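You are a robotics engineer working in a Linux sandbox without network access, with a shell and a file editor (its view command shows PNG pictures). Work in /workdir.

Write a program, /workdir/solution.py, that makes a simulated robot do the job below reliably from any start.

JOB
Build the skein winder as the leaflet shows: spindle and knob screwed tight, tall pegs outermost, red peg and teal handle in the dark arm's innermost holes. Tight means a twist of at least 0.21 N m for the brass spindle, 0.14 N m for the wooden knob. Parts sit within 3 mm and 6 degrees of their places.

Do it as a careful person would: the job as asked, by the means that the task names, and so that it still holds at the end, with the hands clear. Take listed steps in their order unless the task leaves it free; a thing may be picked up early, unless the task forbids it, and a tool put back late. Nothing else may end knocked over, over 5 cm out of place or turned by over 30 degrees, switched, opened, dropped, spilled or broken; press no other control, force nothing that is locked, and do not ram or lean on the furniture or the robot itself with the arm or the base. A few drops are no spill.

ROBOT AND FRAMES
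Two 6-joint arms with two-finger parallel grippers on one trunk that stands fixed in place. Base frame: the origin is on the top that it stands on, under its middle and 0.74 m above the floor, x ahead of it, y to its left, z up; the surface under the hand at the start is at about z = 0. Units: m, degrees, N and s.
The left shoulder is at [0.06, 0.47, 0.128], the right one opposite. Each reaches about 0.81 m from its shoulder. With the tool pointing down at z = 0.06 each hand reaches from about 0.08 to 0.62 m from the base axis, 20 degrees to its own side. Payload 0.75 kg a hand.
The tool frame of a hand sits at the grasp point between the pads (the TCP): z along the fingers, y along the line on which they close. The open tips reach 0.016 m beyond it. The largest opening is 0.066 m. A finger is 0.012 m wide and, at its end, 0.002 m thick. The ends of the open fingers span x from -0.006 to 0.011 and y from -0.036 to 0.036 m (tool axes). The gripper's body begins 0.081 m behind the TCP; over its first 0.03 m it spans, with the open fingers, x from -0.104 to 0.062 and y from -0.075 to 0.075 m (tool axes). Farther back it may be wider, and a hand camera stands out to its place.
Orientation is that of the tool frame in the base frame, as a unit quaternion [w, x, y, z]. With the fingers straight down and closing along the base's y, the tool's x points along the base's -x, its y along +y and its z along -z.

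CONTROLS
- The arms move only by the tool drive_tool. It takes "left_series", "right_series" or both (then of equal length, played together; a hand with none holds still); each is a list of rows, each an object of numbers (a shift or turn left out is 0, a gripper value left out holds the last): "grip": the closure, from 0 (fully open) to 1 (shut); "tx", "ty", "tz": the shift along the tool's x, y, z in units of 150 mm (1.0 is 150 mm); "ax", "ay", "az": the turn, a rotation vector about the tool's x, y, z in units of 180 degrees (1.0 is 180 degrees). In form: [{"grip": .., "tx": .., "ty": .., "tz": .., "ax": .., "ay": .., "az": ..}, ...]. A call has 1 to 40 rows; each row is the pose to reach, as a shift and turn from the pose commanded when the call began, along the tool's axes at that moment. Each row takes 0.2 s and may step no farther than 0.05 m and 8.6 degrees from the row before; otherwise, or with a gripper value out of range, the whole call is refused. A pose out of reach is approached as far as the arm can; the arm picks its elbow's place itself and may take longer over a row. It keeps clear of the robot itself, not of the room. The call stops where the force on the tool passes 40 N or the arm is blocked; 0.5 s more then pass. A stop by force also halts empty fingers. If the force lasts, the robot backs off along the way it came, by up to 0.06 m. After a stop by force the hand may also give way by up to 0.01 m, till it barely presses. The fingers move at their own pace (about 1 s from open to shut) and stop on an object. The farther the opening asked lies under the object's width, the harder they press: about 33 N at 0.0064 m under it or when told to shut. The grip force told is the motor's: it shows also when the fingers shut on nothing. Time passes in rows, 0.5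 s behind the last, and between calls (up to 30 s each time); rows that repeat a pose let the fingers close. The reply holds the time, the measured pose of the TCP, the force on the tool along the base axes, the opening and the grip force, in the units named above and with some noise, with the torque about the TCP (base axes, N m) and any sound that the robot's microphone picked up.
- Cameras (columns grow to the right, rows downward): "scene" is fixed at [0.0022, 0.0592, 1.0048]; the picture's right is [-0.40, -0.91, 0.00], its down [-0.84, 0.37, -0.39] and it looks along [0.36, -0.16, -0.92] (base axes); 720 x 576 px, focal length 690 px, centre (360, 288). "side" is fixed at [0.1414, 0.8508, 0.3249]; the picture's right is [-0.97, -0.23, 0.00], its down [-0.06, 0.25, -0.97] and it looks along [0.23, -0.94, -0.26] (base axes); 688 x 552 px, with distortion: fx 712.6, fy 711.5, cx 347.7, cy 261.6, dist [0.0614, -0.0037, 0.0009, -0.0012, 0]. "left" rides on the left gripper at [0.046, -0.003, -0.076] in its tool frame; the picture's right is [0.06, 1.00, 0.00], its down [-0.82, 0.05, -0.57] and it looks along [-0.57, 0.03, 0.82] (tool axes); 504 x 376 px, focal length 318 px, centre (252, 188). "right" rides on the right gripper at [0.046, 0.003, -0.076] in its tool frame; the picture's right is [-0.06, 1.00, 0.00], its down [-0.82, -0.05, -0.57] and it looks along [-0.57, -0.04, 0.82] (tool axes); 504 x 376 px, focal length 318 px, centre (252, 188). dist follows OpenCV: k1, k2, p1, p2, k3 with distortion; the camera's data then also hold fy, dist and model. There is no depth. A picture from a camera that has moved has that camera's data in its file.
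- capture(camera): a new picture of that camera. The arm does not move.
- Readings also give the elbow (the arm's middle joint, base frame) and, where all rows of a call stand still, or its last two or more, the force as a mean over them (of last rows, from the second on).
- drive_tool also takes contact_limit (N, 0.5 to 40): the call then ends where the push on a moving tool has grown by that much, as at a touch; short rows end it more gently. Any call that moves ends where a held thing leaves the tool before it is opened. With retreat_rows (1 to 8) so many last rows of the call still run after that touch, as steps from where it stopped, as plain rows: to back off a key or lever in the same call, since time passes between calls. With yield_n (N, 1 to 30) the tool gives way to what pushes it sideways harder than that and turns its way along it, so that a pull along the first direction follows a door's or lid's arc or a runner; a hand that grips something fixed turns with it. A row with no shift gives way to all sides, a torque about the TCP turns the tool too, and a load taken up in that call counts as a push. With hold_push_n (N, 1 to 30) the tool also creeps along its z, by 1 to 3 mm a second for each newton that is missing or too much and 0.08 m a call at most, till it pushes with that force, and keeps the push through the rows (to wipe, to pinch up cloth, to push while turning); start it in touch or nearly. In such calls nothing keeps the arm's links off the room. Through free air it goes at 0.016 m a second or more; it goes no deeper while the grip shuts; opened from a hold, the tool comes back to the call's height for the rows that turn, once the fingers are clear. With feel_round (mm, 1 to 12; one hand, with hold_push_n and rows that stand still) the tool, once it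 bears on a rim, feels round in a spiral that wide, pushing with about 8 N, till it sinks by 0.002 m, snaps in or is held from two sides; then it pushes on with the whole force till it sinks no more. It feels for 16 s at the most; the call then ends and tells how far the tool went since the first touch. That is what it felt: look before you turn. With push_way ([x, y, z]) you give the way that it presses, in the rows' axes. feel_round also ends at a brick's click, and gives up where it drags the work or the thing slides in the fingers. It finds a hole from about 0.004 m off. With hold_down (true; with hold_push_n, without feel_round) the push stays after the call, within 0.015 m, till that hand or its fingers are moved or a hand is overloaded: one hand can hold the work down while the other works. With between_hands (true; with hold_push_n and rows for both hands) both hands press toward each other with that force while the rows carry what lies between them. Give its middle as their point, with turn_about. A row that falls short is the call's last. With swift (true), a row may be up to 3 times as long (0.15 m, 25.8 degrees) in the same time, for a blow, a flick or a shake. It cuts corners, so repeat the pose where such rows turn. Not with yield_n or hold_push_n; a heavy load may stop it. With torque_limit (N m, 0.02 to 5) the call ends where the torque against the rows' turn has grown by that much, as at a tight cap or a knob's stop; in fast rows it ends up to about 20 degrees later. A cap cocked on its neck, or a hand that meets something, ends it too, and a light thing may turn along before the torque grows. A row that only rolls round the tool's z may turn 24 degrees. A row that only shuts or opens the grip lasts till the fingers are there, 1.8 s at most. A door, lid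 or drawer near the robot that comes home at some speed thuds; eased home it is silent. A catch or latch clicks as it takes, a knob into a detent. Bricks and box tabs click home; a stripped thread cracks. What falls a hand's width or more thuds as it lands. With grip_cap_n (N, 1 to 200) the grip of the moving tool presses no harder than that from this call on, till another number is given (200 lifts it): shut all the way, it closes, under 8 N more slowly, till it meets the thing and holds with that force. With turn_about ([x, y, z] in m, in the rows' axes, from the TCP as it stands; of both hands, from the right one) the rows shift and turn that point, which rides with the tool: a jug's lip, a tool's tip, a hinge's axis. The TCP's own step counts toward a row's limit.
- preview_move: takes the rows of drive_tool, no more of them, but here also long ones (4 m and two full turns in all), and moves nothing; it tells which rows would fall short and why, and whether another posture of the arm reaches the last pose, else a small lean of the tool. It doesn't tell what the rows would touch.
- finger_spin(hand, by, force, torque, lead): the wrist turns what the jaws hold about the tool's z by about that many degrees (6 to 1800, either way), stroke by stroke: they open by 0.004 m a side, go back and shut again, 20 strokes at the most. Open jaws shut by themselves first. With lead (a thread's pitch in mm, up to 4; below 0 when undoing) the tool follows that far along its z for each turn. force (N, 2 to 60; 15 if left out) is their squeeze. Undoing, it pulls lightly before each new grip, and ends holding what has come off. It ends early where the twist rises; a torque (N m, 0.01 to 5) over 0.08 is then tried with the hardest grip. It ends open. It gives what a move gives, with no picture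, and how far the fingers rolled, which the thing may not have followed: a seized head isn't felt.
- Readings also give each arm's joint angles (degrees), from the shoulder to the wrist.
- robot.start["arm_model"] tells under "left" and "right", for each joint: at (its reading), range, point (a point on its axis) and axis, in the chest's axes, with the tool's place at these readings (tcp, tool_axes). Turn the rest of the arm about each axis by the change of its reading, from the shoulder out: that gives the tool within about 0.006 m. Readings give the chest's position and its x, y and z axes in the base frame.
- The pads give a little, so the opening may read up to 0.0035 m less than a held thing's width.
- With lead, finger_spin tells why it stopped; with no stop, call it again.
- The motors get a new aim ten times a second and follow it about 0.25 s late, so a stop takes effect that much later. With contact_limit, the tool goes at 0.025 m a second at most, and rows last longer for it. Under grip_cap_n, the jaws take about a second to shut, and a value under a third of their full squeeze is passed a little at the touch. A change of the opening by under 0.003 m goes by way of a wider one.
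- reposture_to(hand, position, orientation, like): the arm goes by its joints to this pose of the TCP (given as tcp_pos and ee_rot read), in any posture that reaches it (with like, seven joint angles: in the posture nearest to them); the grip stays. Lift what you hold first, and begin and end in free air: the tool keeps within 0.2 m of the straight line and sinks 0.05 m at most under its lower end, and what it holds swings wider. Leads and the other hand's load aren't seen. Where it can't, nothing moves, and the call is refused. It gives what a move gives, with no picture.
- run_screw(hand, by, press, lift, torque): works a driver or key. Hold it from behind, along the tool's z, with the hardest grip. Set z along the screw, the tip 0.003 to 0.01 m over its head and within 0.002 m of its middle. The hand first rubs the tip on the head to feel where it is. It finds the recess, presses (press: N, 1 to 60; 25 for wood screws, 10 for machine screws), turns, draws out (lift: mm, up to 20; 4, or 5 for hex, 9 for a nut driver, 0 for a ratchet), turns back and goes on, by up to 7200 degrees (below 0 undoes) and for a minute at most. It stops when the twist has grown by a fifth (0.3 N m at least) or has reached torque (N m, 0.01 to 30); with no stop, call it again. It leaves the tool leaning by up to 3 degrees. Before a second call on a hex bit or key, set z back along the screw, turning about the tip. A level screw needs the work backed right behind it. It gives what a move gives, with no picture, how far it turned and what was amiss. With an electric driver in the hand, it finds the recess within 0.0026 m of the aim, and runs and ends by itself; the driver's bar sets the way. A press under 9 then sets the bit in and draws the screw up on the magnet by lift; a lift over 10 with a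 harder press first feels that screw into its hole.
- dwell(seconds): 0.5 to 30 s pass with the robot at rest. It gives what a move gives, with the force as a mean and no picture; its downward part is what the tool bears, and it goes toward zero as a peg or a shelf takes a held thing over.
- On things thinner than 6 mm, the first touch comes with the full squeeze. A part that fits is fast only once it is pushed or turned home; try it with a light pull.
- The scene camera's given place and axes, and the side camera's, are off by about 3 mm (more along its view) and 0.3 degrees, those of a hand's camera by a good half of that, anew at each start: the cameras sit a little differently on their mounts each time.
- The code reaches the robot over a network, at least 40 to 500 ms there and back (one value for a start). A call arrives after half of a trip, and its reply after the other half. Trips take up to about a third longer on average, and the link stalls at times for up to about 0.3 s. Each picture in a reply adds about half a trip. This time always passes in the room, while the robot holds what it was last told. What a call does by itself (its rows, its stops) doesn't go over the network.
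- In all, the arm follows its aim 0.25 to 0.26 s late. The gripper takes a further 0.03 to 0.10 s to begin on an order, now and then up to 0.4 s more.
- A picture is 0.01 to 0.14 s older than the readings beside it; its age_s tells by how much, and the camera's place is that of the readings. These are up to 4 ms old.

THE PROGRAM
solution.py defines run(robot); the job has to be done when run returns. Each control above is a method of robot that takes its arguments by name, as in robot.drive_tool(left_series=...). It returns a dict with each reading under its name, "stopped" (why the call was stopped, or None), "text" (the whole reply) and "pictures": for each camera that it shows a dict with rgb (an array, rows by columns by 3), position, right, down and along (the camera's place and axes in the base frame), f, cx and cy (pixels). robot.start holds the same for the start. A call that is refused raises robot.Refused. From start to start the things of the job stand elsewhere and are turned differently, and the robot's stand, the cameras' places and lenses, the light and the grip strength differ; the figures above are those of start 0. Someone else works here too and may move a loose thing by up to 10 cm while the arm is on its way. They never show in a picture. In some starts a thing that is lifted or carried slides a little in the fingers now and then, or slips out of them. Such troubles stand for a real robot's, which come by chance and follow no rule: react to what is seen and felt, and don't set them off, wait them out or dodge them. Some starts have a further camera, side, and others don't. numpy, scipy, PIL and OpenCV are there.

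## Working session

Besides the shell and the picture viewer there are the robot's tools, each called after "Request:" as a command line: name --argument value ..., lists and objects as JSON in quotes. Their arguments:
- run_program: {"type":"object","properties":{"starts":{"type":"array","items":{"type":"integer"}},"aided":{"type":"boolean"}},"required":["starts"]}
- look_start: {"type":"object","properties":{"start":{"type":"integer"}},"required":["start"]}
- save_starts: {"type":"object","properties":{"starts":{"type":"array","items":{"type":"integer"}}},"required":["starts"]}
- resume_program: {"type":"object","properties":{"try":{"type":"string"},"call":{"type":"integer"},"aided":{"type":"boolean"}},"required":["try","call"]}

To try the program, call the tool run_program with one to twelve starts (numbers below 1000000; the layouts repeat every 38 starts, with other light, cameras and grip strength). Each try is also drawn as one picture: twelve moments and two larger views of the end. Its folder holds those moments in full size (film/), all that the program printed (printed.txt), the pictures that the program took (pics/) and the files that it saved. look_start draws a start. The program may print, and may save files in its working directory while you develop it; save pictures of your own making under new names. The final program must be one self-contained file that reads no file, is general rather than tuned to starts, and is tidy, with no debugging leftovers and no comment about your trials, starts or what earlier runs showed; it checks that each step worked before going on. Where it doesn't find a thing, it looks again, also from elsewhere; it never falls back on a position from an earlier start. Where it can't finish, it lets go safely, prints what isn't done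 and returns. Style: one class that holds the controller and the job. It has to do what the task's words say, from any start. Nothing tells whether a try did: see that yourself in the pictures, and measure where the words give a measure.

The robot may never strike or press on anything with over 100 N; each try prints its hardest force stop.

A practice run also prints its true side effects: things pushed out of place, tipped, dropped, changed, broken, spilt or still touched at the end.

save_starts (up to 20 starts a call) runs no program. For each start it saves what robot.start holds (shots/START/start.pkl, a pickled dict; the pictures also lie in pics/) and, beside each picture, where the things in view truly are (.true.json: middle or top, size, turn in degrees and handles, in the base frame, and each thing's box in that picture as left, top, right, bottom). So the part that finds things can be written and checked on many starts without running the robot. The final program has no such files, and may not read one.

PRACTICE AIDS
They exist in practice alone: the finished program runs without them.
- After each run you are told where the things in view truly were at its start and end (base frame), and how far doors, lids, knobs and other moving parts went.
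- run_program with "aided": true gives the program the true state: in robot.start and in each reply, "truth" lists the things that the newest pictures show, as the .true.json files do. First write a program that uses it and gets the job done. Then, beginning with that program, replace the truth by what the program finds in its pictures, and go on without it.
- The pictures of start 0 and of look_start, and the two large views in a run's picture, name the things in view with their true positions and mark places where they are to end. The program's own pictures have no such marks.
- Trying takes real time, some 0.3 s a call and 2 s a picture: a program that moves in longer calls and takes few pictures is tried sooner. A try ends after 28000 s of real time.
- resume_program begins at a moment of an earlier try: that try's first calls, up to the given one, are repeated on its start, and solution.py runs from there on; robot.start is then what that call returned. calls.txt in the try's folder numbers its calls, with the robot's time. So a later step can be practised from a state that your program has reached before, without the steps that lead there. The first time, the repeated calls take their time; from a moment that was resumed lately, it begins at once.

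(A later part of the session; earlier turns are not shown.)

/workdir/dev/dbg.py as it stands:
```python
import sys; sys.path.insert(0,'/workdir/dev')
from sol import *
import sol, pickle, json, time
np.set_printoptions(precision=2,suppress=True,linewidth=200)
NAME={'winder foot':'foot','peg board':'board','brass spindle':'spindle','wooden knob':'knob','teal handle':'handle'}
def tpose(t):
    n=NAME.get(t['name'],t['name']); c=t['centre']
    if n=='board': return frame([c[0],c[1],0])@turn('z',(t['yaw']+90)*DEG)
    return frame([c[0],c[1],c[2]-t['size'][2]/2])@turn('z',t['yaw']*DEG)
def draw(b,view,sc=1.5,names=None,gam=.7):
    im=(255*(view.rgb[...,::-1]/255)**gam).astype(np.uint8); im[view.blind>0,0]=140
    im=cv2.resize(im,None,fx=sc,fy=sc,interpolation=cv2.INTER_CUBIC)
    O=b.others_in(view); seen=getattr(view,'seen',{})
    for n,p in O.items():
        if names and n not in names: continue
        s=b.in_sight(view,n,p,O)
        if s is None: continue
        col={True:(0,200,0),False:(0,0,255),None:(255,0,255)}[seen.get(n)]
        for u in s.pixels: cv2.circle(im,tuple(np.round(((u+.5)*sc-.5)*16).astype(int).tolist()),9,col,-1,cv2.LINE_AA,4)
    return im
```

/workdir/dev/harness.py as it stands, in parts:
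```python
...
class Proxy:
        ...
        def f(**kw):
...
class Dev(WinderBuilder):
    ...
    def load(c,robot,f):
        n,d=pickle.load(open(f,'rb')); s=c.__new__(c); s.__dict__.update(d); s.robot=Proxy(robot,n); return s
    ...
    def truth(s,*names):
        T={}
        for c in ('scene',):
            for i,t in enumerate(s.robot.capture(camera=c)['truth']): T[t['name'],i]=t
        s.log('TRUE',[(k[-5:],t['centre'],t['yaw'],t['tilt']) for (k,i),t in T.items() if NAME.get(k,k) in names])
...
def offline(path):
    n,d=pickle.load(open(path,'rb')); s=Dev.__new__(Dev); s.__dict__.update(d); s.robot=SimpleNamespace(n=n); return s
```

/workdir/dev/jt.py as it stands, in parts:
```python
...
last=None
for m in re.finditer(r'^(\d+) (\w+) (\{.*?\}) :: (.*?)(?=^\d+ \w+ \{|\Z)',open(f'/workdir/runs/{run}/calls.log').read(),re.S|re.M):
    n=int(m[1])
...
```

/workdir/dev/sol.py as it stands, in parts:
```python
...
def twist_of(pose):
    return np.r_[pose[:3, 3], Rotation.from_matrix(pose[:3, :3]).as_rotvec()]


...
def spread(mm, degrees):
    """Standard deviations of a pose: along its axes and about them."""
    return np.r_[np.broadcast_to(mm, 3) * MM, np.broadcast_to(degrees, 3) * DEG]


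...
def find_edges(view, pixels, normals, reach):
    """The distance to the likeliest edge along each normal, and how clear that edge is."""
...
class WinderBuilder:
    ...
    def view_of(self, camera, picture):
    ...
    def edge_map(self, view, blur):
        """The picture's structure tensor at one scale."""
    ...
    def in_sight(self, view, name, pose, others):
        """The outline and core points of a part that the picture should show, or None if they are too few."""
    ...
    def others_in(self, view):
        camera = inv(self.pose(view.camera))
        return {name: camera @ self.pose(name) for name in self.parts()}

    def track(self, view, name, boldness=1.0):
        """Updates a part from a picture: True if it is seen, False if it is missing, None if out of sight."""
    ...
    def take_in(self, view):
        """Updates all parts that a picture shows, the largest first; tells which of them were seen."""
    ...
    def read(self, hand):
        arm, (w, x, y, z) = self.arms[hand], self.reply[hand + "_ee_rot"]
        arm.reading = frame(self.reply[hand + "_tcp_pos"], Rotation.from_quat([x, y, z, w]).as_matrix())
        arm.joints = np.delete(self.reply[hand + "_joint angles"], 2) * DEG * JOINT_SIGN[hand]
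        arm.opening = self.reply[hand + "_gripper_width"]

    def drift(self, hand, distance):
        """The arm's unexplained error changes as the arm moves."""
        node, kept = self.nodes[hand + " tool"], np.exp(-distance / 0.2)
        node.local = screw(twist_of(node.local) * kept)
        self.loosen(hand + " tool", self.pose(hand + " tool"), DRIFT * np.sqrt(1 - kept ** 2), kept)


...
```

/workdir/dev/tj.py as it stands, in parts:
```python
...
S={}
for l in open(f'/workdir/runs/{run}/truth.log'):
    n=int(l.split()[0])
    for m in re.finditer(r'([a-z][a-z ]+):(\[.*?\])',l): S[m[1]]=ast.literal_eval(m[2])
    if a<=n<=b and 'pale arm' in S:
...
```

```bash
cd /workdir/dev; cat > rig.py <<'E'
from harness import *
import re,ast,glob
from PIL import Image
def calls(run): return {int(m[1]):(m[2],m[3],m[4]) for m in re.finditer(r'^(\d+) (\w+) (\{.*?\}) :: (.*?)(?=^\d+ \w+ \{|\Z)',open(f'/workdir/runs/{run}/calls.log').read(),re.S|re.M)}
def picture(run,n,C):
    F=sorted(glob.glob(f'/workdir/runs/{run}/pics/*.json'),key=lambda f:int(f.split('/')[-1].split('_')[0]))
    caps=[k for k in C if C[k][0]=='capture']; f=F[len(F)-len(caps)+caps.index(n)]
    p=json.load(open(f)); p['rgb']=np.array(Image.open(f[:-4]+'png').convert('RGB')); return f.split('_')[-1][:-5],p
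def true_at(run,n):
    S={}
    for l in open(f'/workdir/runs/{run}/truth.log'):
        if int(l.split()[0])>n: break
        for m in re.finditer(r'([a-z][a-z ]+):(\[.*?\])',l): S[m[1]]=ast.literal_eval(m[2])
    return S
def at(run,state,n,C=None):
    """the builder of a saved state, with the arms as at call n, and that call's view"""
    b=offline(f'/workdir/runs/{run}/state_{state}.pkl'); C=C or calls(run); b.log=lambda *a:None
    k=max(k for k in C if k<n and C[k][0]!='capture')
    for m in re.finditer(r'^((?:left|right)_[a-z_ ]+): (.*)$',C[k][2],re.M): b.reply[m[1]]=ast.literal_eval(m[2])
    for h in HANDS: b.read(h); b.drift(h,1)
    cam,p=picture(run,n,C)
    return b,b.view_of(cam,p)
E
cat > t16.py <<'E'
from rig import *
ims=[]
for run,n in (('036_start1',925),('036_start24',839),('036_start24',848)):
    b,v=at(run,'knob',n); b.nodes['tall peg 1'].lost=True; b.take_in(v); b.take_in(v)
    s=b.steps[8]; b.add(s.part,s.on,s.place,spread((0.5,0.5,2),(4,4,.5))); b.nodes[s.part].lost=False
    O=b.others_in(v); S=b.in_sight(v,s.part,O[s.part],O); x0,y0=np.maximum(S.pixels.min(0)-25,0).astype(int)
    raw=cv2.resize(v.rgb[y0:y0+130,x0:x0+110,::-1].astype(np.uint8),None,fx=3,fy=3,interpolation=cv2.INTER_CUBIC)
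    o,c=find_edges(v,S.pixels,S.normals,3); print(run,n,np.percentile(c,[10,30,50,70,90]))
    r=b.track(v,s.part); f=v.fits[s.part]; print(r,f.score,f.edges,twist_of(inv(O[s.part])@f.pose)/np.repeat([MM,DEG],3))
    e=np.sqrt(b.edge_map(v,1)[...,[0,2]].sum(2))[y0:y0+130,x0:x0+110]
    ims.append(np.vstack([raw,cv2.resize(np.repeat(np.clip(e*1000,0,255).astype(np.uint8)[...,None],3,2),None,fx=3,fy=3)]))
cv2.imwrite('v.png',np.hstack(ims))
E
python3 t16.py
```

```text
036_start1 925 [0.17 0.74 0.97 1.   1.  ]
False 0.2606836340168705 0.2606836340168705 [7.2  8.66 2.26 0.96 5.97 3.43]
036_start24 839 [0.  0.  0.1 0.7 1. ]
True 0.41306001313417295 0.41306001313417295 [-0.86  0.1   4.98 -5.05  3.73  0.06]
036_start24 848 [0.   0.04 0.53 0.93 1.  ]
True 0.5839453953919083 0.5839453953919083 [ 0.3  -0.54  2.91 -4.42 -4.64 -0.23]
```

View /workdir/dev/v.png

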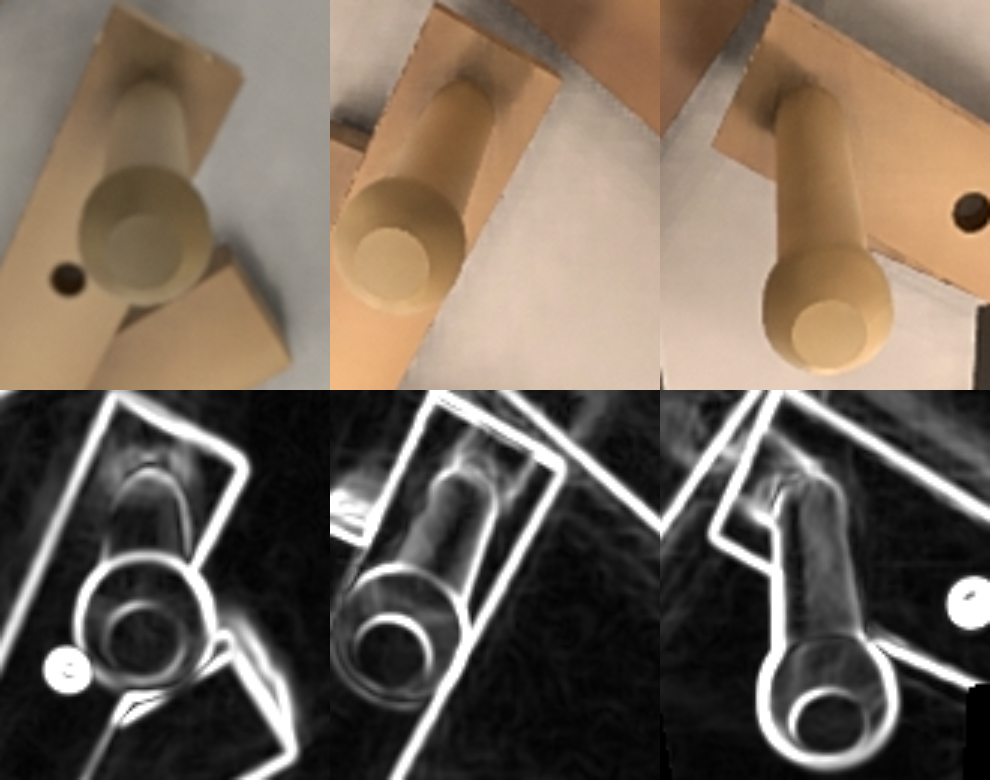

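```bash
cd /workdir; ls; wc -l src/*; cat src/a_head.py
```

```text
dev
pics
runs
shots
solution.py
src
start0
  457 src/a_head.py
  314 src/b_est.py
  173 src/c_find.py
  254 src/d_move.py
  334 src/e_skill.py
  253 src/f_job.py
 1785 total
"""Builds the skein winder with two arms.

One Kalman filter holds the poses of all parts and the errors of arms and cameras.  It is fed by
fitting the parts' outlines to pictures, and every move is planned and corrected from it.
"""
import itertools
from types import SimpleNamespace

import cv2
import numpy as np
from scipy.spatial import ConvexHull
from scipy.spatial.transform import Rotation

MM = 0.001
DEG = np.pi / 180
HANDS = ("left", "right")


# ---------------------------------------------------------------- poses

def frame(position=(0, 0, 0), rotation=np.eye(3)):
    pose = np.eye(4)
    pose[:3, :3], pose[:3, 3] = rotation, position
    return pose


def shift(x=0.0, y=0.0, z=0.0):
    return frame((x, y, z))


def screw(twist):
    """The pose of a shift and a rotation vector."""
    return frame(twist[:3], cv2.Rodrigues(np.array(twist[3:], float))[0])


def twist_of(pose):
    return np.r_[pose[:3, 3], Rotation.from_matrix(pose[:3, :3]).as_rotvec()]


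def turn(axis, angle):
    i, j = {"x": (1, 2), "y": (2, 0), "z": (0, 1)}[axis]
    pose = np.eye(4)
    pose[i, i] = pose[j, j] = np.cos(angle)
    pose[j, i], pose[i, j] = np.sin(angle), -np.sin(angle)
    return pose


def inv(pose):
    return frame(-pose[:3, :3].T @ pose[:3, 3], pose[:3, :3].T)


def apply(pose, points):
    return np.asarray(points) @ pose[:3, :3].T + pose[:3, 3]


def adjoint(pose):
    x, y, z = pose[:3, 3]
    out = np.zeros((6, 6))
    out[:3, :3] = out[3:, 3:] = pose[:3, :3]
    out[:3, 3:] = np.array([[0, -z, y], [z, 0, -x], [-y, x, 0]]) @ pose[:3, :3]
    return out


def blend(start, end, share):
    return start @ screw(twist_of(inv(start) @ end) * share)


def heading(vector):
    return np.arctan2(vector[1], vector[0])


def wrap(angle, period=2 * np.pi):
    return (angle + period / 2) % period - period / 2


def spread(mm, degrees):
    """Standard deviations of a pose: along its axes and about them."""
    return np.r_[np.broadcast_to(mm, 3) * MM, np.broadcast_to(degrees, 3) * DEG]


def pointing(position, yaw, lean=0.0):
    """A tool that points down, leaning toward the direction yaw and closing across it."""
    return frame(position) @ turn("z", yaw) @ turn("y", np.pi - lean)


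# ---------------------------------------------------------------- the robot

SHOULDER = {"left": np.array([0.06, 0.47, 0.128]), "right": np.array([0.06, -0.47, 0.128])}
JOINT_SIGN = {"left": np.array([-1, 1, 1, -1, 1, -1]), "right": np.ones(6)}
LENS = {"left": np.array([46.45, -2.8, -76.15]) * MM, "right": np.array([46.45, 2.8, -76.15]) * MM}
UPPER_ARM, FOREARM, WRIST = np.array([0.06, 0.0, 0.3]), 0.3, 0.2
JOINT_RANGE = np.array([[-150, -95, 26, -150, 14, -170], [150, 66, 168, 150, 122, 170]]) * DEG
DEAD_BAND = np.array([0.3, 1.5, 0.7, 0.3, 0.3, 0.3]) * DEG
ROLL_SPAN = 150 * DEG
SHOULDER_FRICTION, STIFFNESS = 1.1, 1300.0
TOUCH, SLACK = 3.5, -3.5
FULL_OPENING, FINGER_TIP = 0.066, 0.016
DRIFT = spread(0.35, 0.15)
ROW_UNITS = np.repeat([0.15, np.pi], 3)
GOOD_FIT = 0.45
TABLE = ((-0.03, -0.58), (0.74, 0.5))
BACK_OF_TABLE = 0.56


def arm_frames(joints):
    """The frames of the six joints and of the tool, from the shoulder."""
    steps = (turn("z", joints[0]), turn("y", joints[1]), frame(UPPER_ARM) @ turn("y", joints[2] - np.pi / 2),
             shift(FOREARM) @ turn("x", joints[3]), turn("y", joints[4]), turn("x", joints[5]),
             shift(WRIST) @ turn("y", np.pi / 2))
    return list(itertools.accumulate(steps, np.matmul))


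def joint_twists(frames):
    return np.stack([adjoint(pose)[:, axis] for pose, axis in zip(frames, (5, 4, 4, 3, 4, 3))], 1)


def arm_joints(tool):
    """The joint angles for a tool pose given from the shoulder; the arm stretches toward a far one."""
    wrist = tool[:3, 3] - WRIST * tool[:3, 2]
    upper, crook = np.linalg.norm(UPPER_ARM), np.arctan2(UPPER_ARM[0], UPPER_ARM[2])
    span = np.clip(np.linalg.norm(wrist), 0.02, upper + FOREARM - 1e-6)
    rise = np.arccos((upper ** 2 + span ** 2 - FOREARM ** 2) / (2 * upper * span))
    bend = np.arccos((upper ** 2 + FOREARM ** 2 - span ** 2) / (2 * upper * FOREARM))
    waist, elbow = heading(wrist), np.pi - bend + crook
    shoulder = np.arctan2(np.hypot(*wrist[:2]), wrist[2]) - rise - crook
    rest = inv(turn("z", waist) @ turn("y", shoulder + elbow - np.pi / 2)) @ tool @ turn("y", -np.pi / 2)
    return np.array([waist, shoulder, elbow, np.arctan2(rest[1, 0], -rest[2, 0]),
                     np.arccos(np.clip(rest[0, 0], -1, 1)), np.arctan2(rest[0, 1], rest[0, 2])])


def corners(*ranges):
    return np.array(list(itertools.product(*ranges)), float) * MM


def solid(points):
    hull = ConvexHull(points)
    return SimpleNamespace(points=points[hull.vertices], planes=np.unique(hull.equations.round(6), axis=0))


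def distance_to(piece, points):
    """A lower bound on the distance of the nearest of the points from a convex solid."""
    return (points @ piece.planes[:, :3].T + piece.planes[:, 3]).max(1).min()


def column(x, y, radius, height):
    return np.array([(x + radius * np.cos(a), y + radius * np.sin(a), z)
                     for a in np.arange(0, 2 * np.pi, 0.025 / max(radius, 0.025)) for z in np.arange(height, 0, -0.03)])


FINGER = (np.vstack([corners((-6, 11), (0, 3), (16,)), corners((-26, 26), (0, 27), (-45,))]),
          corners((-28, 28), (0, 45), (-45, -72)))
PALM = [solid(corners(*box)) for box in (((-30, 40), (-78, 78), (-72, -102)), ((-104, 0), (-28, 28), (-81, -140)),
                                         ((-45, 62), (-40, 40), (-81, -230)))]
TIP_EDGE = corners((-6, 6), (0,), (16,))
FINGERS = {side: [solid(piece * [1, side, 1]) for piece in FINGER] for side in (-1, 1)}


# ---------------------------------------------------------------- the parts

def grid(low, high, step):
    axes = [np.linspace(a, b, int(np.ceil((b - a) / step)) + 1) for a, b in zip(low, high)]
    return np.stack(np.meshgrid(*axes), -1).reshape(-1, len(axes))


def bar(colour, length, width, height, notch=0.0, notch_up=True, holes=()):
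    """A bar along x with its underside at z = 0, with a halving notch; holes are (x, y, radius)."""
    end, side, top, cut, mid = length / 2 * MM, width / 2 * MM, height * MM, notch / 2 * MM, height / 2 * MM
    lap = (0, mid) if notch_up else (mid, top)
    if not notch:
        outline, lap = [(-end, 0), (end, 0), (end, top), (-end, top)], (0, top)
        boxes = [((-end, -side, 0), (end, side, top))]
    else:
        outline = [(-end, 0), (end, 0), (end, top), (cut, top), (cut, mid), (-cut, mid), (-cut, top), (-end, top)]
        outline = [(x, z if notch_up else top - z) for x, z in outline]
        boxes = [((-end, -side, 0), (-cut, side, top)), ((cut, -side, 0), (end, side, top)),
                 ((-cut, -side, lap[0]), (cut, side, lap[1]))]
    return SimpleNamespace(
        colour=colour, profile=None, outline=outline, boxes=boxes, end=end, side=side, top=top, rests=[np.eye(4)],
        halo=np.array([(x * end, y * (side + 0.007), top) for x in np.linspace(-0.9, 0.9, 7) for y in (-1, 1)]
                      + [(x * (end + d), 0, top) for x in (-1, 1) for d in (0.008, 0.016, 0.024)]),
        box=solid(corners((-length / 2, length / 2), (-width / 2, width / 2), (0, height))),
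        rings=[(x * MM, y * MM, top if x or y else lap[1], r * MM) for x, y, r in holes],
        core=grid((-0.9 * end, -0.6 * side, 0.8 * top), (0.9 * end, 0.6 * side, 0.8 * top), 0.025),
        cloud=np.vstack([grid((low[0], low[1], high[2]), high, 0.01) for low, high in boxes]))


def leaflet():
    """A sheet that leans back, known by its twelve brown pictures on white."""
    sheet = bar("print", 297, 420, 1)
    sheet.rests = [turn("y", -62 * DEG) @ shift(sheet.end)]
    sheet.core = corners((-105, -20, 62), (-152, -51, 51, 152), (1,))
    sheet.halo = np.vstack([corners((-142, 118, 142), (-150, -75, 0, 75, 150), (1,)),
                            corners((-105, -20, 62), (-207, 207), (1,))])
    sheet.cloud = grid((-sheet.end, -sheet.side, 0), (sheet.end, sheet.side, 0), 0.02)
    return sheet


def lying(first, second):
    """The pose of a turned part that lies on two rims, each given as (z, radius)."""
    tilt = np.pi / 2 - np.arctan2(second[1] - first[1], second[0] - first[0])
    return turn("y", tilt) @ shift(-first[1] * MM, 0, -first[0] * MM)


def turned(colour, profile, core, rests=(), bore=0.0):
    """A part turned about z; the profile is (z, radius), and the colour shows between the heights core."""
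    profile = np.array([(0, 0)] + profile + [(profile[-1][0], 0)], float) * MM
    top, side = profile.max(0)
    angles = np.arange(8) * np.pi / 4
    heights = np.r_[profile[1:-1, 0], np.arange(0, top, 0.012)]
    radii = np.r_[profile[1:-1, 1], np.interp(np.arange(0, top, 0.012), *profile[1:-1].T)]
    inner = (bore * MM + side) / 2 if bore else 0.4 * side
    return SimpleNamespace(
        colour=colour, profile=profile, outline=[], boxes=[], end=side, side=side, top=top,
        box=solid(corners((-side, side), (-side, side), (0, top)) / MM),
        rings=[(0, 0, top, bore * MM)] if bore else [], rests=[np.eye(4), *rests],
        core=np.array([(inner * np.cos(a), inner * np.sin(a), z) for z in np.linspace(*core, 3) * MM for a in angles]),
        cloud=np.array([(r * np.cos(a), r * np.sin(a), z) for z, r in zip(heights, radii) for a in angles]))


PIN = [(0, 3), (1, 3.8), (11, 3.8)]
ARM_HOLES = [(x, 0, 4.15) for x in (0, -55, 55, -95, 95, -135, 135)]
BOARD_HOLES = [(52, 55, 4.15), (52, -55, 4.15), (-20, 27.5, 4.15)]
SHAPES = {
    "foot": bar("pale", 220, 36, 20, 37, True, [(0, 0, 7)]),
    "cross foot": bar("dark", 220, 36, 20, 37, False, [(0, 0, 4.5)]),
    "pale arm": bar("pale", 300, 30, 16, 30.8, True, ARM_HOLES),
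    "dark arm": bar("dark", 300, 30, 16, 30.8, False, ARM_HOLES),
    "board": bar("board", 275, 160, 18, holes=BOARD_HOLES),
    "leaflet": leaflet(),
    "spindle": turned("brass", [(0, 3), (1, 3.8), (16, 3.8), (16, 13.7), (38, 13.7), (38, 3.9), (60.5, 3.9), (60.5, 3),
                                (67, 3), (69, 1.9)], (21, 33), [lying((16, 13.7), (38, 13.7))]),
    "knob": turned("dark", [(0, 15), (12, 15), (18, 9), (20, 4)], (4, 13),
                   [shift(z=0.02) @ turn("y", np.pi), lying((0, 15), (12, 15))]),
    "red peg": turned("red", PIN + [(11, 6.5), (36, 6.5), (42, 9), (48, 5)], (17, 42),
                      [lying((11, 6.5), (42, 9))]),
    "handle": turned("teal", PIN + [(11, 7.6), (25, 7.8), (42, 11.8), (58, 12), (67, 6)], (22, 58),
                     [lying((11, 7.6), (42, 11.8))]),
}
SHAPES["knob"].rings = [(0, 0, 0, 3.1 * MM)]
WASHERS = {"first washer": (-101, 35, 26), "second washer": (-101, -35, 26)}
TALL_PEGS = {f"tall peg {k + 1}": (x, y, 7)
             for k, (x, y) in enumerate([(52.5, 0), (112.5, 55), (112.5, 0), (112.5, -55)])}
SHAPES.update(dict.fromkeys(WASHERS, turned("white", [(0, 14), (3, 14)], (2, 3), bore=4.4)))
SHAPES.update(dict.fromkeys(TALL_PEGS, turned("tan", PIN + [(11, 7), (83, 7), (93, 9), (99, 5)],
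                                              (25, 90), [lying((11, 7), (93, 9))])))
BARS = ("foot", "cross foot", "pale arm", "dark arm")
SMALL_PARTS = ("spindle", "red peg", "handle", "knob")
PEGS = (*TALL_PEGS, "red peg", "handle")


def fitting(part, on, place, gate=0, snug=4, play=4):
    """A step of the job.  Heights above the part's place, in mm: where it can first catch (gate), and how high
    it may be when it has gone in (snug) and when it has been let go (play)."""
    return SimpleNamespace(part=part, on=on, place=place, spin=np.eye(4), gate=gate * MM, snug=snug * MM,
                           play=play * MM)


def leaflet_steps():
    across = turn("z", np.pi / 2)
    holes = [*itertools.product(("pale arm", "dark arm"), (0.135, -0.135)), ("dark arm", 0.055), ("dark arm", -0.055)]
    return [
        fitting("foot", None, None),
        fitting("cross foot", "foot", across, 20, 3, 3.5),
        fitting("spindle", "cross foot", shift(z=0.004), 16, 10, 10),
        fitting("first washer", "spindle", shift(z=0.038), 31, 6, 2.5),
        fitting("pale arm", "spindle", None, 28, 3, 3.5),
        fitting("dark arm", "pale arm", across, 20, 3, 3.5),
        fitting("second washer", "spindle", shift(z=0.057), 12, 1.5, 1.5),
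        fitting("knob", "spindle", shift(z=0.061), 8, 10, 10),
        *(fitting(peg, arm, shift(x, 0, 0.005), 11, 7, 3) for peg, (arm, x) in zip(PEGS, holes)),
    ]


TIGHT = {"spindle": 0.21, "knob": 0.14}
SEARCH = MM * np.array([(0, 0), (0, 0), (0, 0), (0.7, 0), (-0.7, 0), (0, 0.7), (0, -0.7), (-1, 1), (1, 1), (1, -1),
                        (-1, -1), (0, 0), (1.5, 0), (-1.5, 0)])
WIDE_GAP, NARROW_GAP = 0.016, 0.009
LOOSE_GRIP, FULL_GRIP = 2, 200
# Where a part is gripped along its axis, and how far the fingertips reach beyond that: by choice, and at least.
GRIPS = {"spindle": [(31, 7, 5)], "knob": [(7, 4.5, 3)], "red peg": [(42, 9, 4)], "handle": [(50, 9, 5)],
         **dict.fromkeys(TALL_PEGS, [(93, 9, 4), (52, 7, 3), (28, 7, 3)]), **dict.fromkeys(WASHERS, [(1.5, 2.7, 1)])}


def holds_on(name):
    """The ways to hold a part, as (cost, tool pose in the part's frame)."""
    shape, holds = SHAPES[name], []
    if name in BARS:
        for lean in np.array([0, -15, -30, 15, 30]) * DEG:
            tips = pointing((shape.side + 0.017 + 0.015 * max(lean, 0), 0, 0.003 + 0.008 * abs(np.sin(lean))), 0, lean)
            holds.append((0.3 + abs(lean) + 2 * max(lean, 0), tips @ shift(z=-FINGER_TIP)))
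        return [(-0.7, pointing((0, 0, 0.0022 + FINGER_TIP), 0))] * (shape.colour == "pale") + holds
    leans = sorted(range(-36, 37, 12) if name in WASHERS else range(-96, 97, 12), key=abs)
    leans += [132, -132] * (name == "knob")
    for lean, (height, *depths) in itertools.product(np.array(leans) * DEG, np.array(GRIPS[name]) * MM):
        rise = 0.003 * abs(np.sin(lean)) * (name == "knob" and abs(lean) < np.pi / 2)
        for shallow, beyond in enumerate(depths):
            hold = pointing((0, 0, height + rise), 0, lean) @ shift(z=beyond - FINGER_TIP)
            x, _, z = apply(inv(hold), [0, 0, -0.01 * (name in PEGS)]) - LENS["right"]
            unseen = np.clip(((14 if name in PEGS else 10) - np.arctan2(-x, z) / DEG) / 4, 0, 2 + (name in PEGS))
            if name in PEGS:
                x, _, z = apply(hold, LENS["right"])
                unseen += np.clip(2 - (abs(x) * shape.top / max(z, 0.01) - shape.side) / 0.004, lean < 0, 2)
            holds.append((abs(lean) + 2 * (lean != 0 and name in TIGHT) + shallow + unseen - 3 * height, hold))
    return holds


# Ranges of hue (degrees), saturation and log brightness, with the table as the neutral.
COLOURS = {
    "pale": ((0, 15), (0.22, 0.9), (-0.6, 0.6)), "dark": ((-22, 2), (0.17, 0.8), (-1.8, -0.35)),
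    "board": ((-4, 10), (0.3, 0.9), (-1.3, -0.25)), "tan": ((1, 18), (0.25, 0.9), (-1.1, 0.4)),
    "brass": ((10, 30), (0.6, 3.0), (-1.6, 0.9)), "red": ((-42, -18), (0.55, 3.0), (-1.9, 0.3)),
    "teal": ((125, 178), (0.4, 3.0), (-2.0, 0.3)), "white": ((-200, 200), (-1, 0.18), (-1.3, 0.8)),
    "glint": ((12, 60), (0.06, 3.0), (0.02, 2.0)), "table": ((-200, 200), (-1, 0.16), (-9, 9)),
    "robot": ((-200, 200), (-1, 0.17), (-5, -0.75)),
}


def outline_points(shape, eye, step):
    """Points on the edges and contours that a shape may show to an eye, and their directions."""
    points, tangents = [], []

    def line(a, b):
        a, way = np.array(a), np.subtract(b, a)
        count = max(2, int(np.linalg.norm(way) / step))
        points.append(a + np.outer((np.arange(count) + 0.5) / count, way))
        tangents.append(np.tile(way / np.linalg.norm(way), (count, 1)))

    angles = np.arange(48) * np.pi / 24
    out = np.stack([np.cos(angles), np.sin(angles), 0 * angles], 1)
    around = np.cross([0, 0, 1], out)
    for (x0, z0), (x1, z1) in zip(shape.outline, shape.outline[1:] + shape.outline[:1]):
        line((x0, -shape.side, z0), (x0, shape.side, z0))
        for y in (-shape.side, shape.side):
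            line((x0, y, z0), (x1, y, z1))
    for x, y, z, radius in shape.rings:
        if (eye[2] > z) == (z > 0):
            points.append(out * radius + [x, y, z])
            tangents.append(around)
    if shape.profile is not None:
        ways = np.diff(shape.profile, axis=0)
        ways /= np.linalg.norm(ways, axis=1)[:, None]
        for k, (z, radius) in enumerate(shape.profile[1:-1], 1):
            ring = out * radius + [0, 0, z]
            facing = [((eye - ring) * out).sum(1) * rise > (eye[2] - z) * flare for rise, flare in ways[k - 1:k + 1]]
            bend = ways[k - 1, 0] * ways[k, 1] - ways[k - 1, 1] * ways[k, 0]
            shows = (facing[0] != facing[1]) & (bend < 0) | facing[0] & facing[1] & (bend < -0.95)
            points.append(ring[shows])
            tangents.append(around[shows])
            rise, flare = ways[k]
            graze = (radius + flare / max(rise, 1e-6) * (eye[2] - z)) / (np.hypot(*eye[:2]) + 1e-9)
            if rise > 0.05 and abs(graze) < 1:
                for angle in heading(eye) + np.arccos(graze) * np.array([-1, 1]):
                    line(*[(r * np.cos(angle), r * np.sin(angle), h) for h, r in shape.profile[k:k + 2]])
    return np.vstack(points), np.vstack(tangents)


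def hidden_by(shape, eye, points, skin=0.00015):
    """Which of the points the shape hides from the eye; all are given in the shape's frame."""
    rays = np.where(np.abs(points - eye) < 1e-9, 1e-9, points - eye)
    hidden = np.zeros(len(points), bool)
    for low, high in shape.boxes:
        a, b = (np.array(low) + skin - eye) / rays, (np.array(high) - skin - eye) / rays
        enter, leave = np.minimum(a, b).max(1), np.maximum(a, b).min(1)
        hidden |= (enter < leave) & (enter < 1) & (leave > 0)
    for (z0, r0), (z1, r1) in itertools.pairwise([] if shape.profile is None else shape.profile):
        if z1 > z0:
            a, b = (z0 + skin - eye[2]) / rays[:, 2], (z1 - skin - eye[2]) / rays[:, 2]
            enter, leave = np.maximum(np.minimum(a, b), 0), np.minimum(np.maximum(a, b), 1)
            flare = (r1 - r0) / (z1 - z0)
            radius, growth = r0 - skin + flare * (eye[2] - z0), flare * rays[:, 2]
            square = (rays[:, :2] ** 2).sum(1) - growth ** 2
            linear = rays[:, :2] @ eye[:2] - radius * growth
            for t in (enter, leave, np.clip(-linear / (square + 1e-15), enter, leave)):
                hidden |= (enter < leave) & (square * t * t + 2 * linear * t + eye[:2] @ eye[:2] < radius ** 2)
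    return hidden


# ---------------------------------------------------------------- pictures

def camera_pose(picture):
    left, _, right = np.linalg.svd(np.stack([picture["right"], picture["down"], picture["along"]], 1))
    return frame(picture["position"], left @ right)


def tones(rgb):
    """Log brightness and two colour contrasts."""
    red, green, blue = np.moveaxis(np.log(rgb.astype(np.float32) + 6), -1, 0)
    return np.stack([(red + green + blue) / 3, red - blue, green - (red + blue) / 2], -1)


def colour_match(tone, colour):
    values = np.degrees(np.arctan2(tone[..., 2], tone[..., 1])), np.hypot(tone[..., 1], tone[..., 2]), tone[..., 0]
    match = 1.0
    for value, (low, high), soft in zip(values, COLOURS[colour], (6, 0.12, 0.25)):
        match = match * np.clip(np.minimum(value - low, high - value) / soft + 0.5, 0, 1)
    return match.astype(np.float32)


def sample(image, pixels, outside=0.0):
    flat = pixels.reshape(-1, pixels.shape[-2], 2).astype(np.float32)
    values = cv2.remap(image, flat, None, cv2.INTER_LINEAR, borderValue=(outside,) * 4)
    return values.reshape(pixels.shape[:-1] + image.shape[2:])


def project(view, points):
    return points[..., :2] / np.maximum(points[..., 2:], 1e-3) * view.focal + view.centre


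def back_project(view, camera, pixels, height):
    """Where the rays of pixels meet a level plane."""
    rays = np.c_[(pixels - view.centre) / view.focal, np.ones(len(pixels))] @ camera[:3, :3].T
    return camera[:3, 3] + rays * ((height - camera[2, 3]) / np.minimum(rays[:, 2], -0.05))[:, None]


def peaks(image, count, apart):
    """The pixels of the highest clear maxima."""
    rows, columns = np.nonzero((image >= cv2.dilate(image, np.ones((apart, apart)))) & (image > 0.08))
    return np.c_[columns, rows][np.argsort(-image[rows, columns])[:count]]


def pixel_motion(view, pose, points):
    """How the pixels of a body's points move with a small twist of the body."""
    seen = apply(pose, points)
    by_point = np.zeros((len(points), 2, 3))
    by_point[:, 0, 0] = by_point[:, 1, 1] = 1
    by_point[:, :, 2] = -seen[:, :2] / seen[:, 2:]
    by_shift = by_point @ pose[:3, :3] * (view.focal / seen[:, 2])[:, None, None]
    return np.concatenate([by_shift, np.cross(points[:, None], by_shift)], 2)


def contrast(rgb):
    red, green, blue = np.moveaxis(np.log(rgb + 18), -1, 0)
    return np.stack([(red + green + blue) / 3, (red - blue) * 1.2, (red + blue - 2 * green) * 0.8], -1)


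def find_edges(view, pixels, normals, reach):
    """The distance to the likeliest edge along each normal, and how clear that edge is."""
    steps = np.arange(-reach - 1.5, reach + 1.51, 0.5)
    across = pixels[:, None] + normals[:, None] * steps[:, None]
    along = normals[:, None, ::-1] * [-1, 1]
    colours = sum(sample(view.rgb, np.clip(across + along * k, 0, view.size - 1)) for k in (-1, 0, 1)) / 3
    strength, slope = (np.linalg.norm(c[:, 4:] - c[:, :-4], axis=2) for c in (contrast(colours), colours))
    steps = steps[2:-2]
    peak = np.zeros_like(strength)
    peak[:, 1:-1] = strength[:, 1:-1] * (strength[:, 1:-1] >= np.maximum(strength[:, 2:], strength[:, :-2]))
    best = (np.minimum(peak, 0.35) * np.exp(-0.5 * (steps / (0.6 * reach)) ** 2)).argmax(1)
    rows = np.arange(len(best))
    near = np.clip(best[:, None] + np.arange(-3, 4), 0, len(steps) - 1)
    weight = slope[rows[:, None], near]
    weight = np.maximum(weight - 0.5 * weight.max(1)[:, None], 0) + 1e-9
    return (weight * steps[near]).sum(1) / weight.sum(1), np.clip((peak[rows, best] - 0.04) / 0.12, 0, 1)


class Setback(Exception):
    """A step did not work out."""
```

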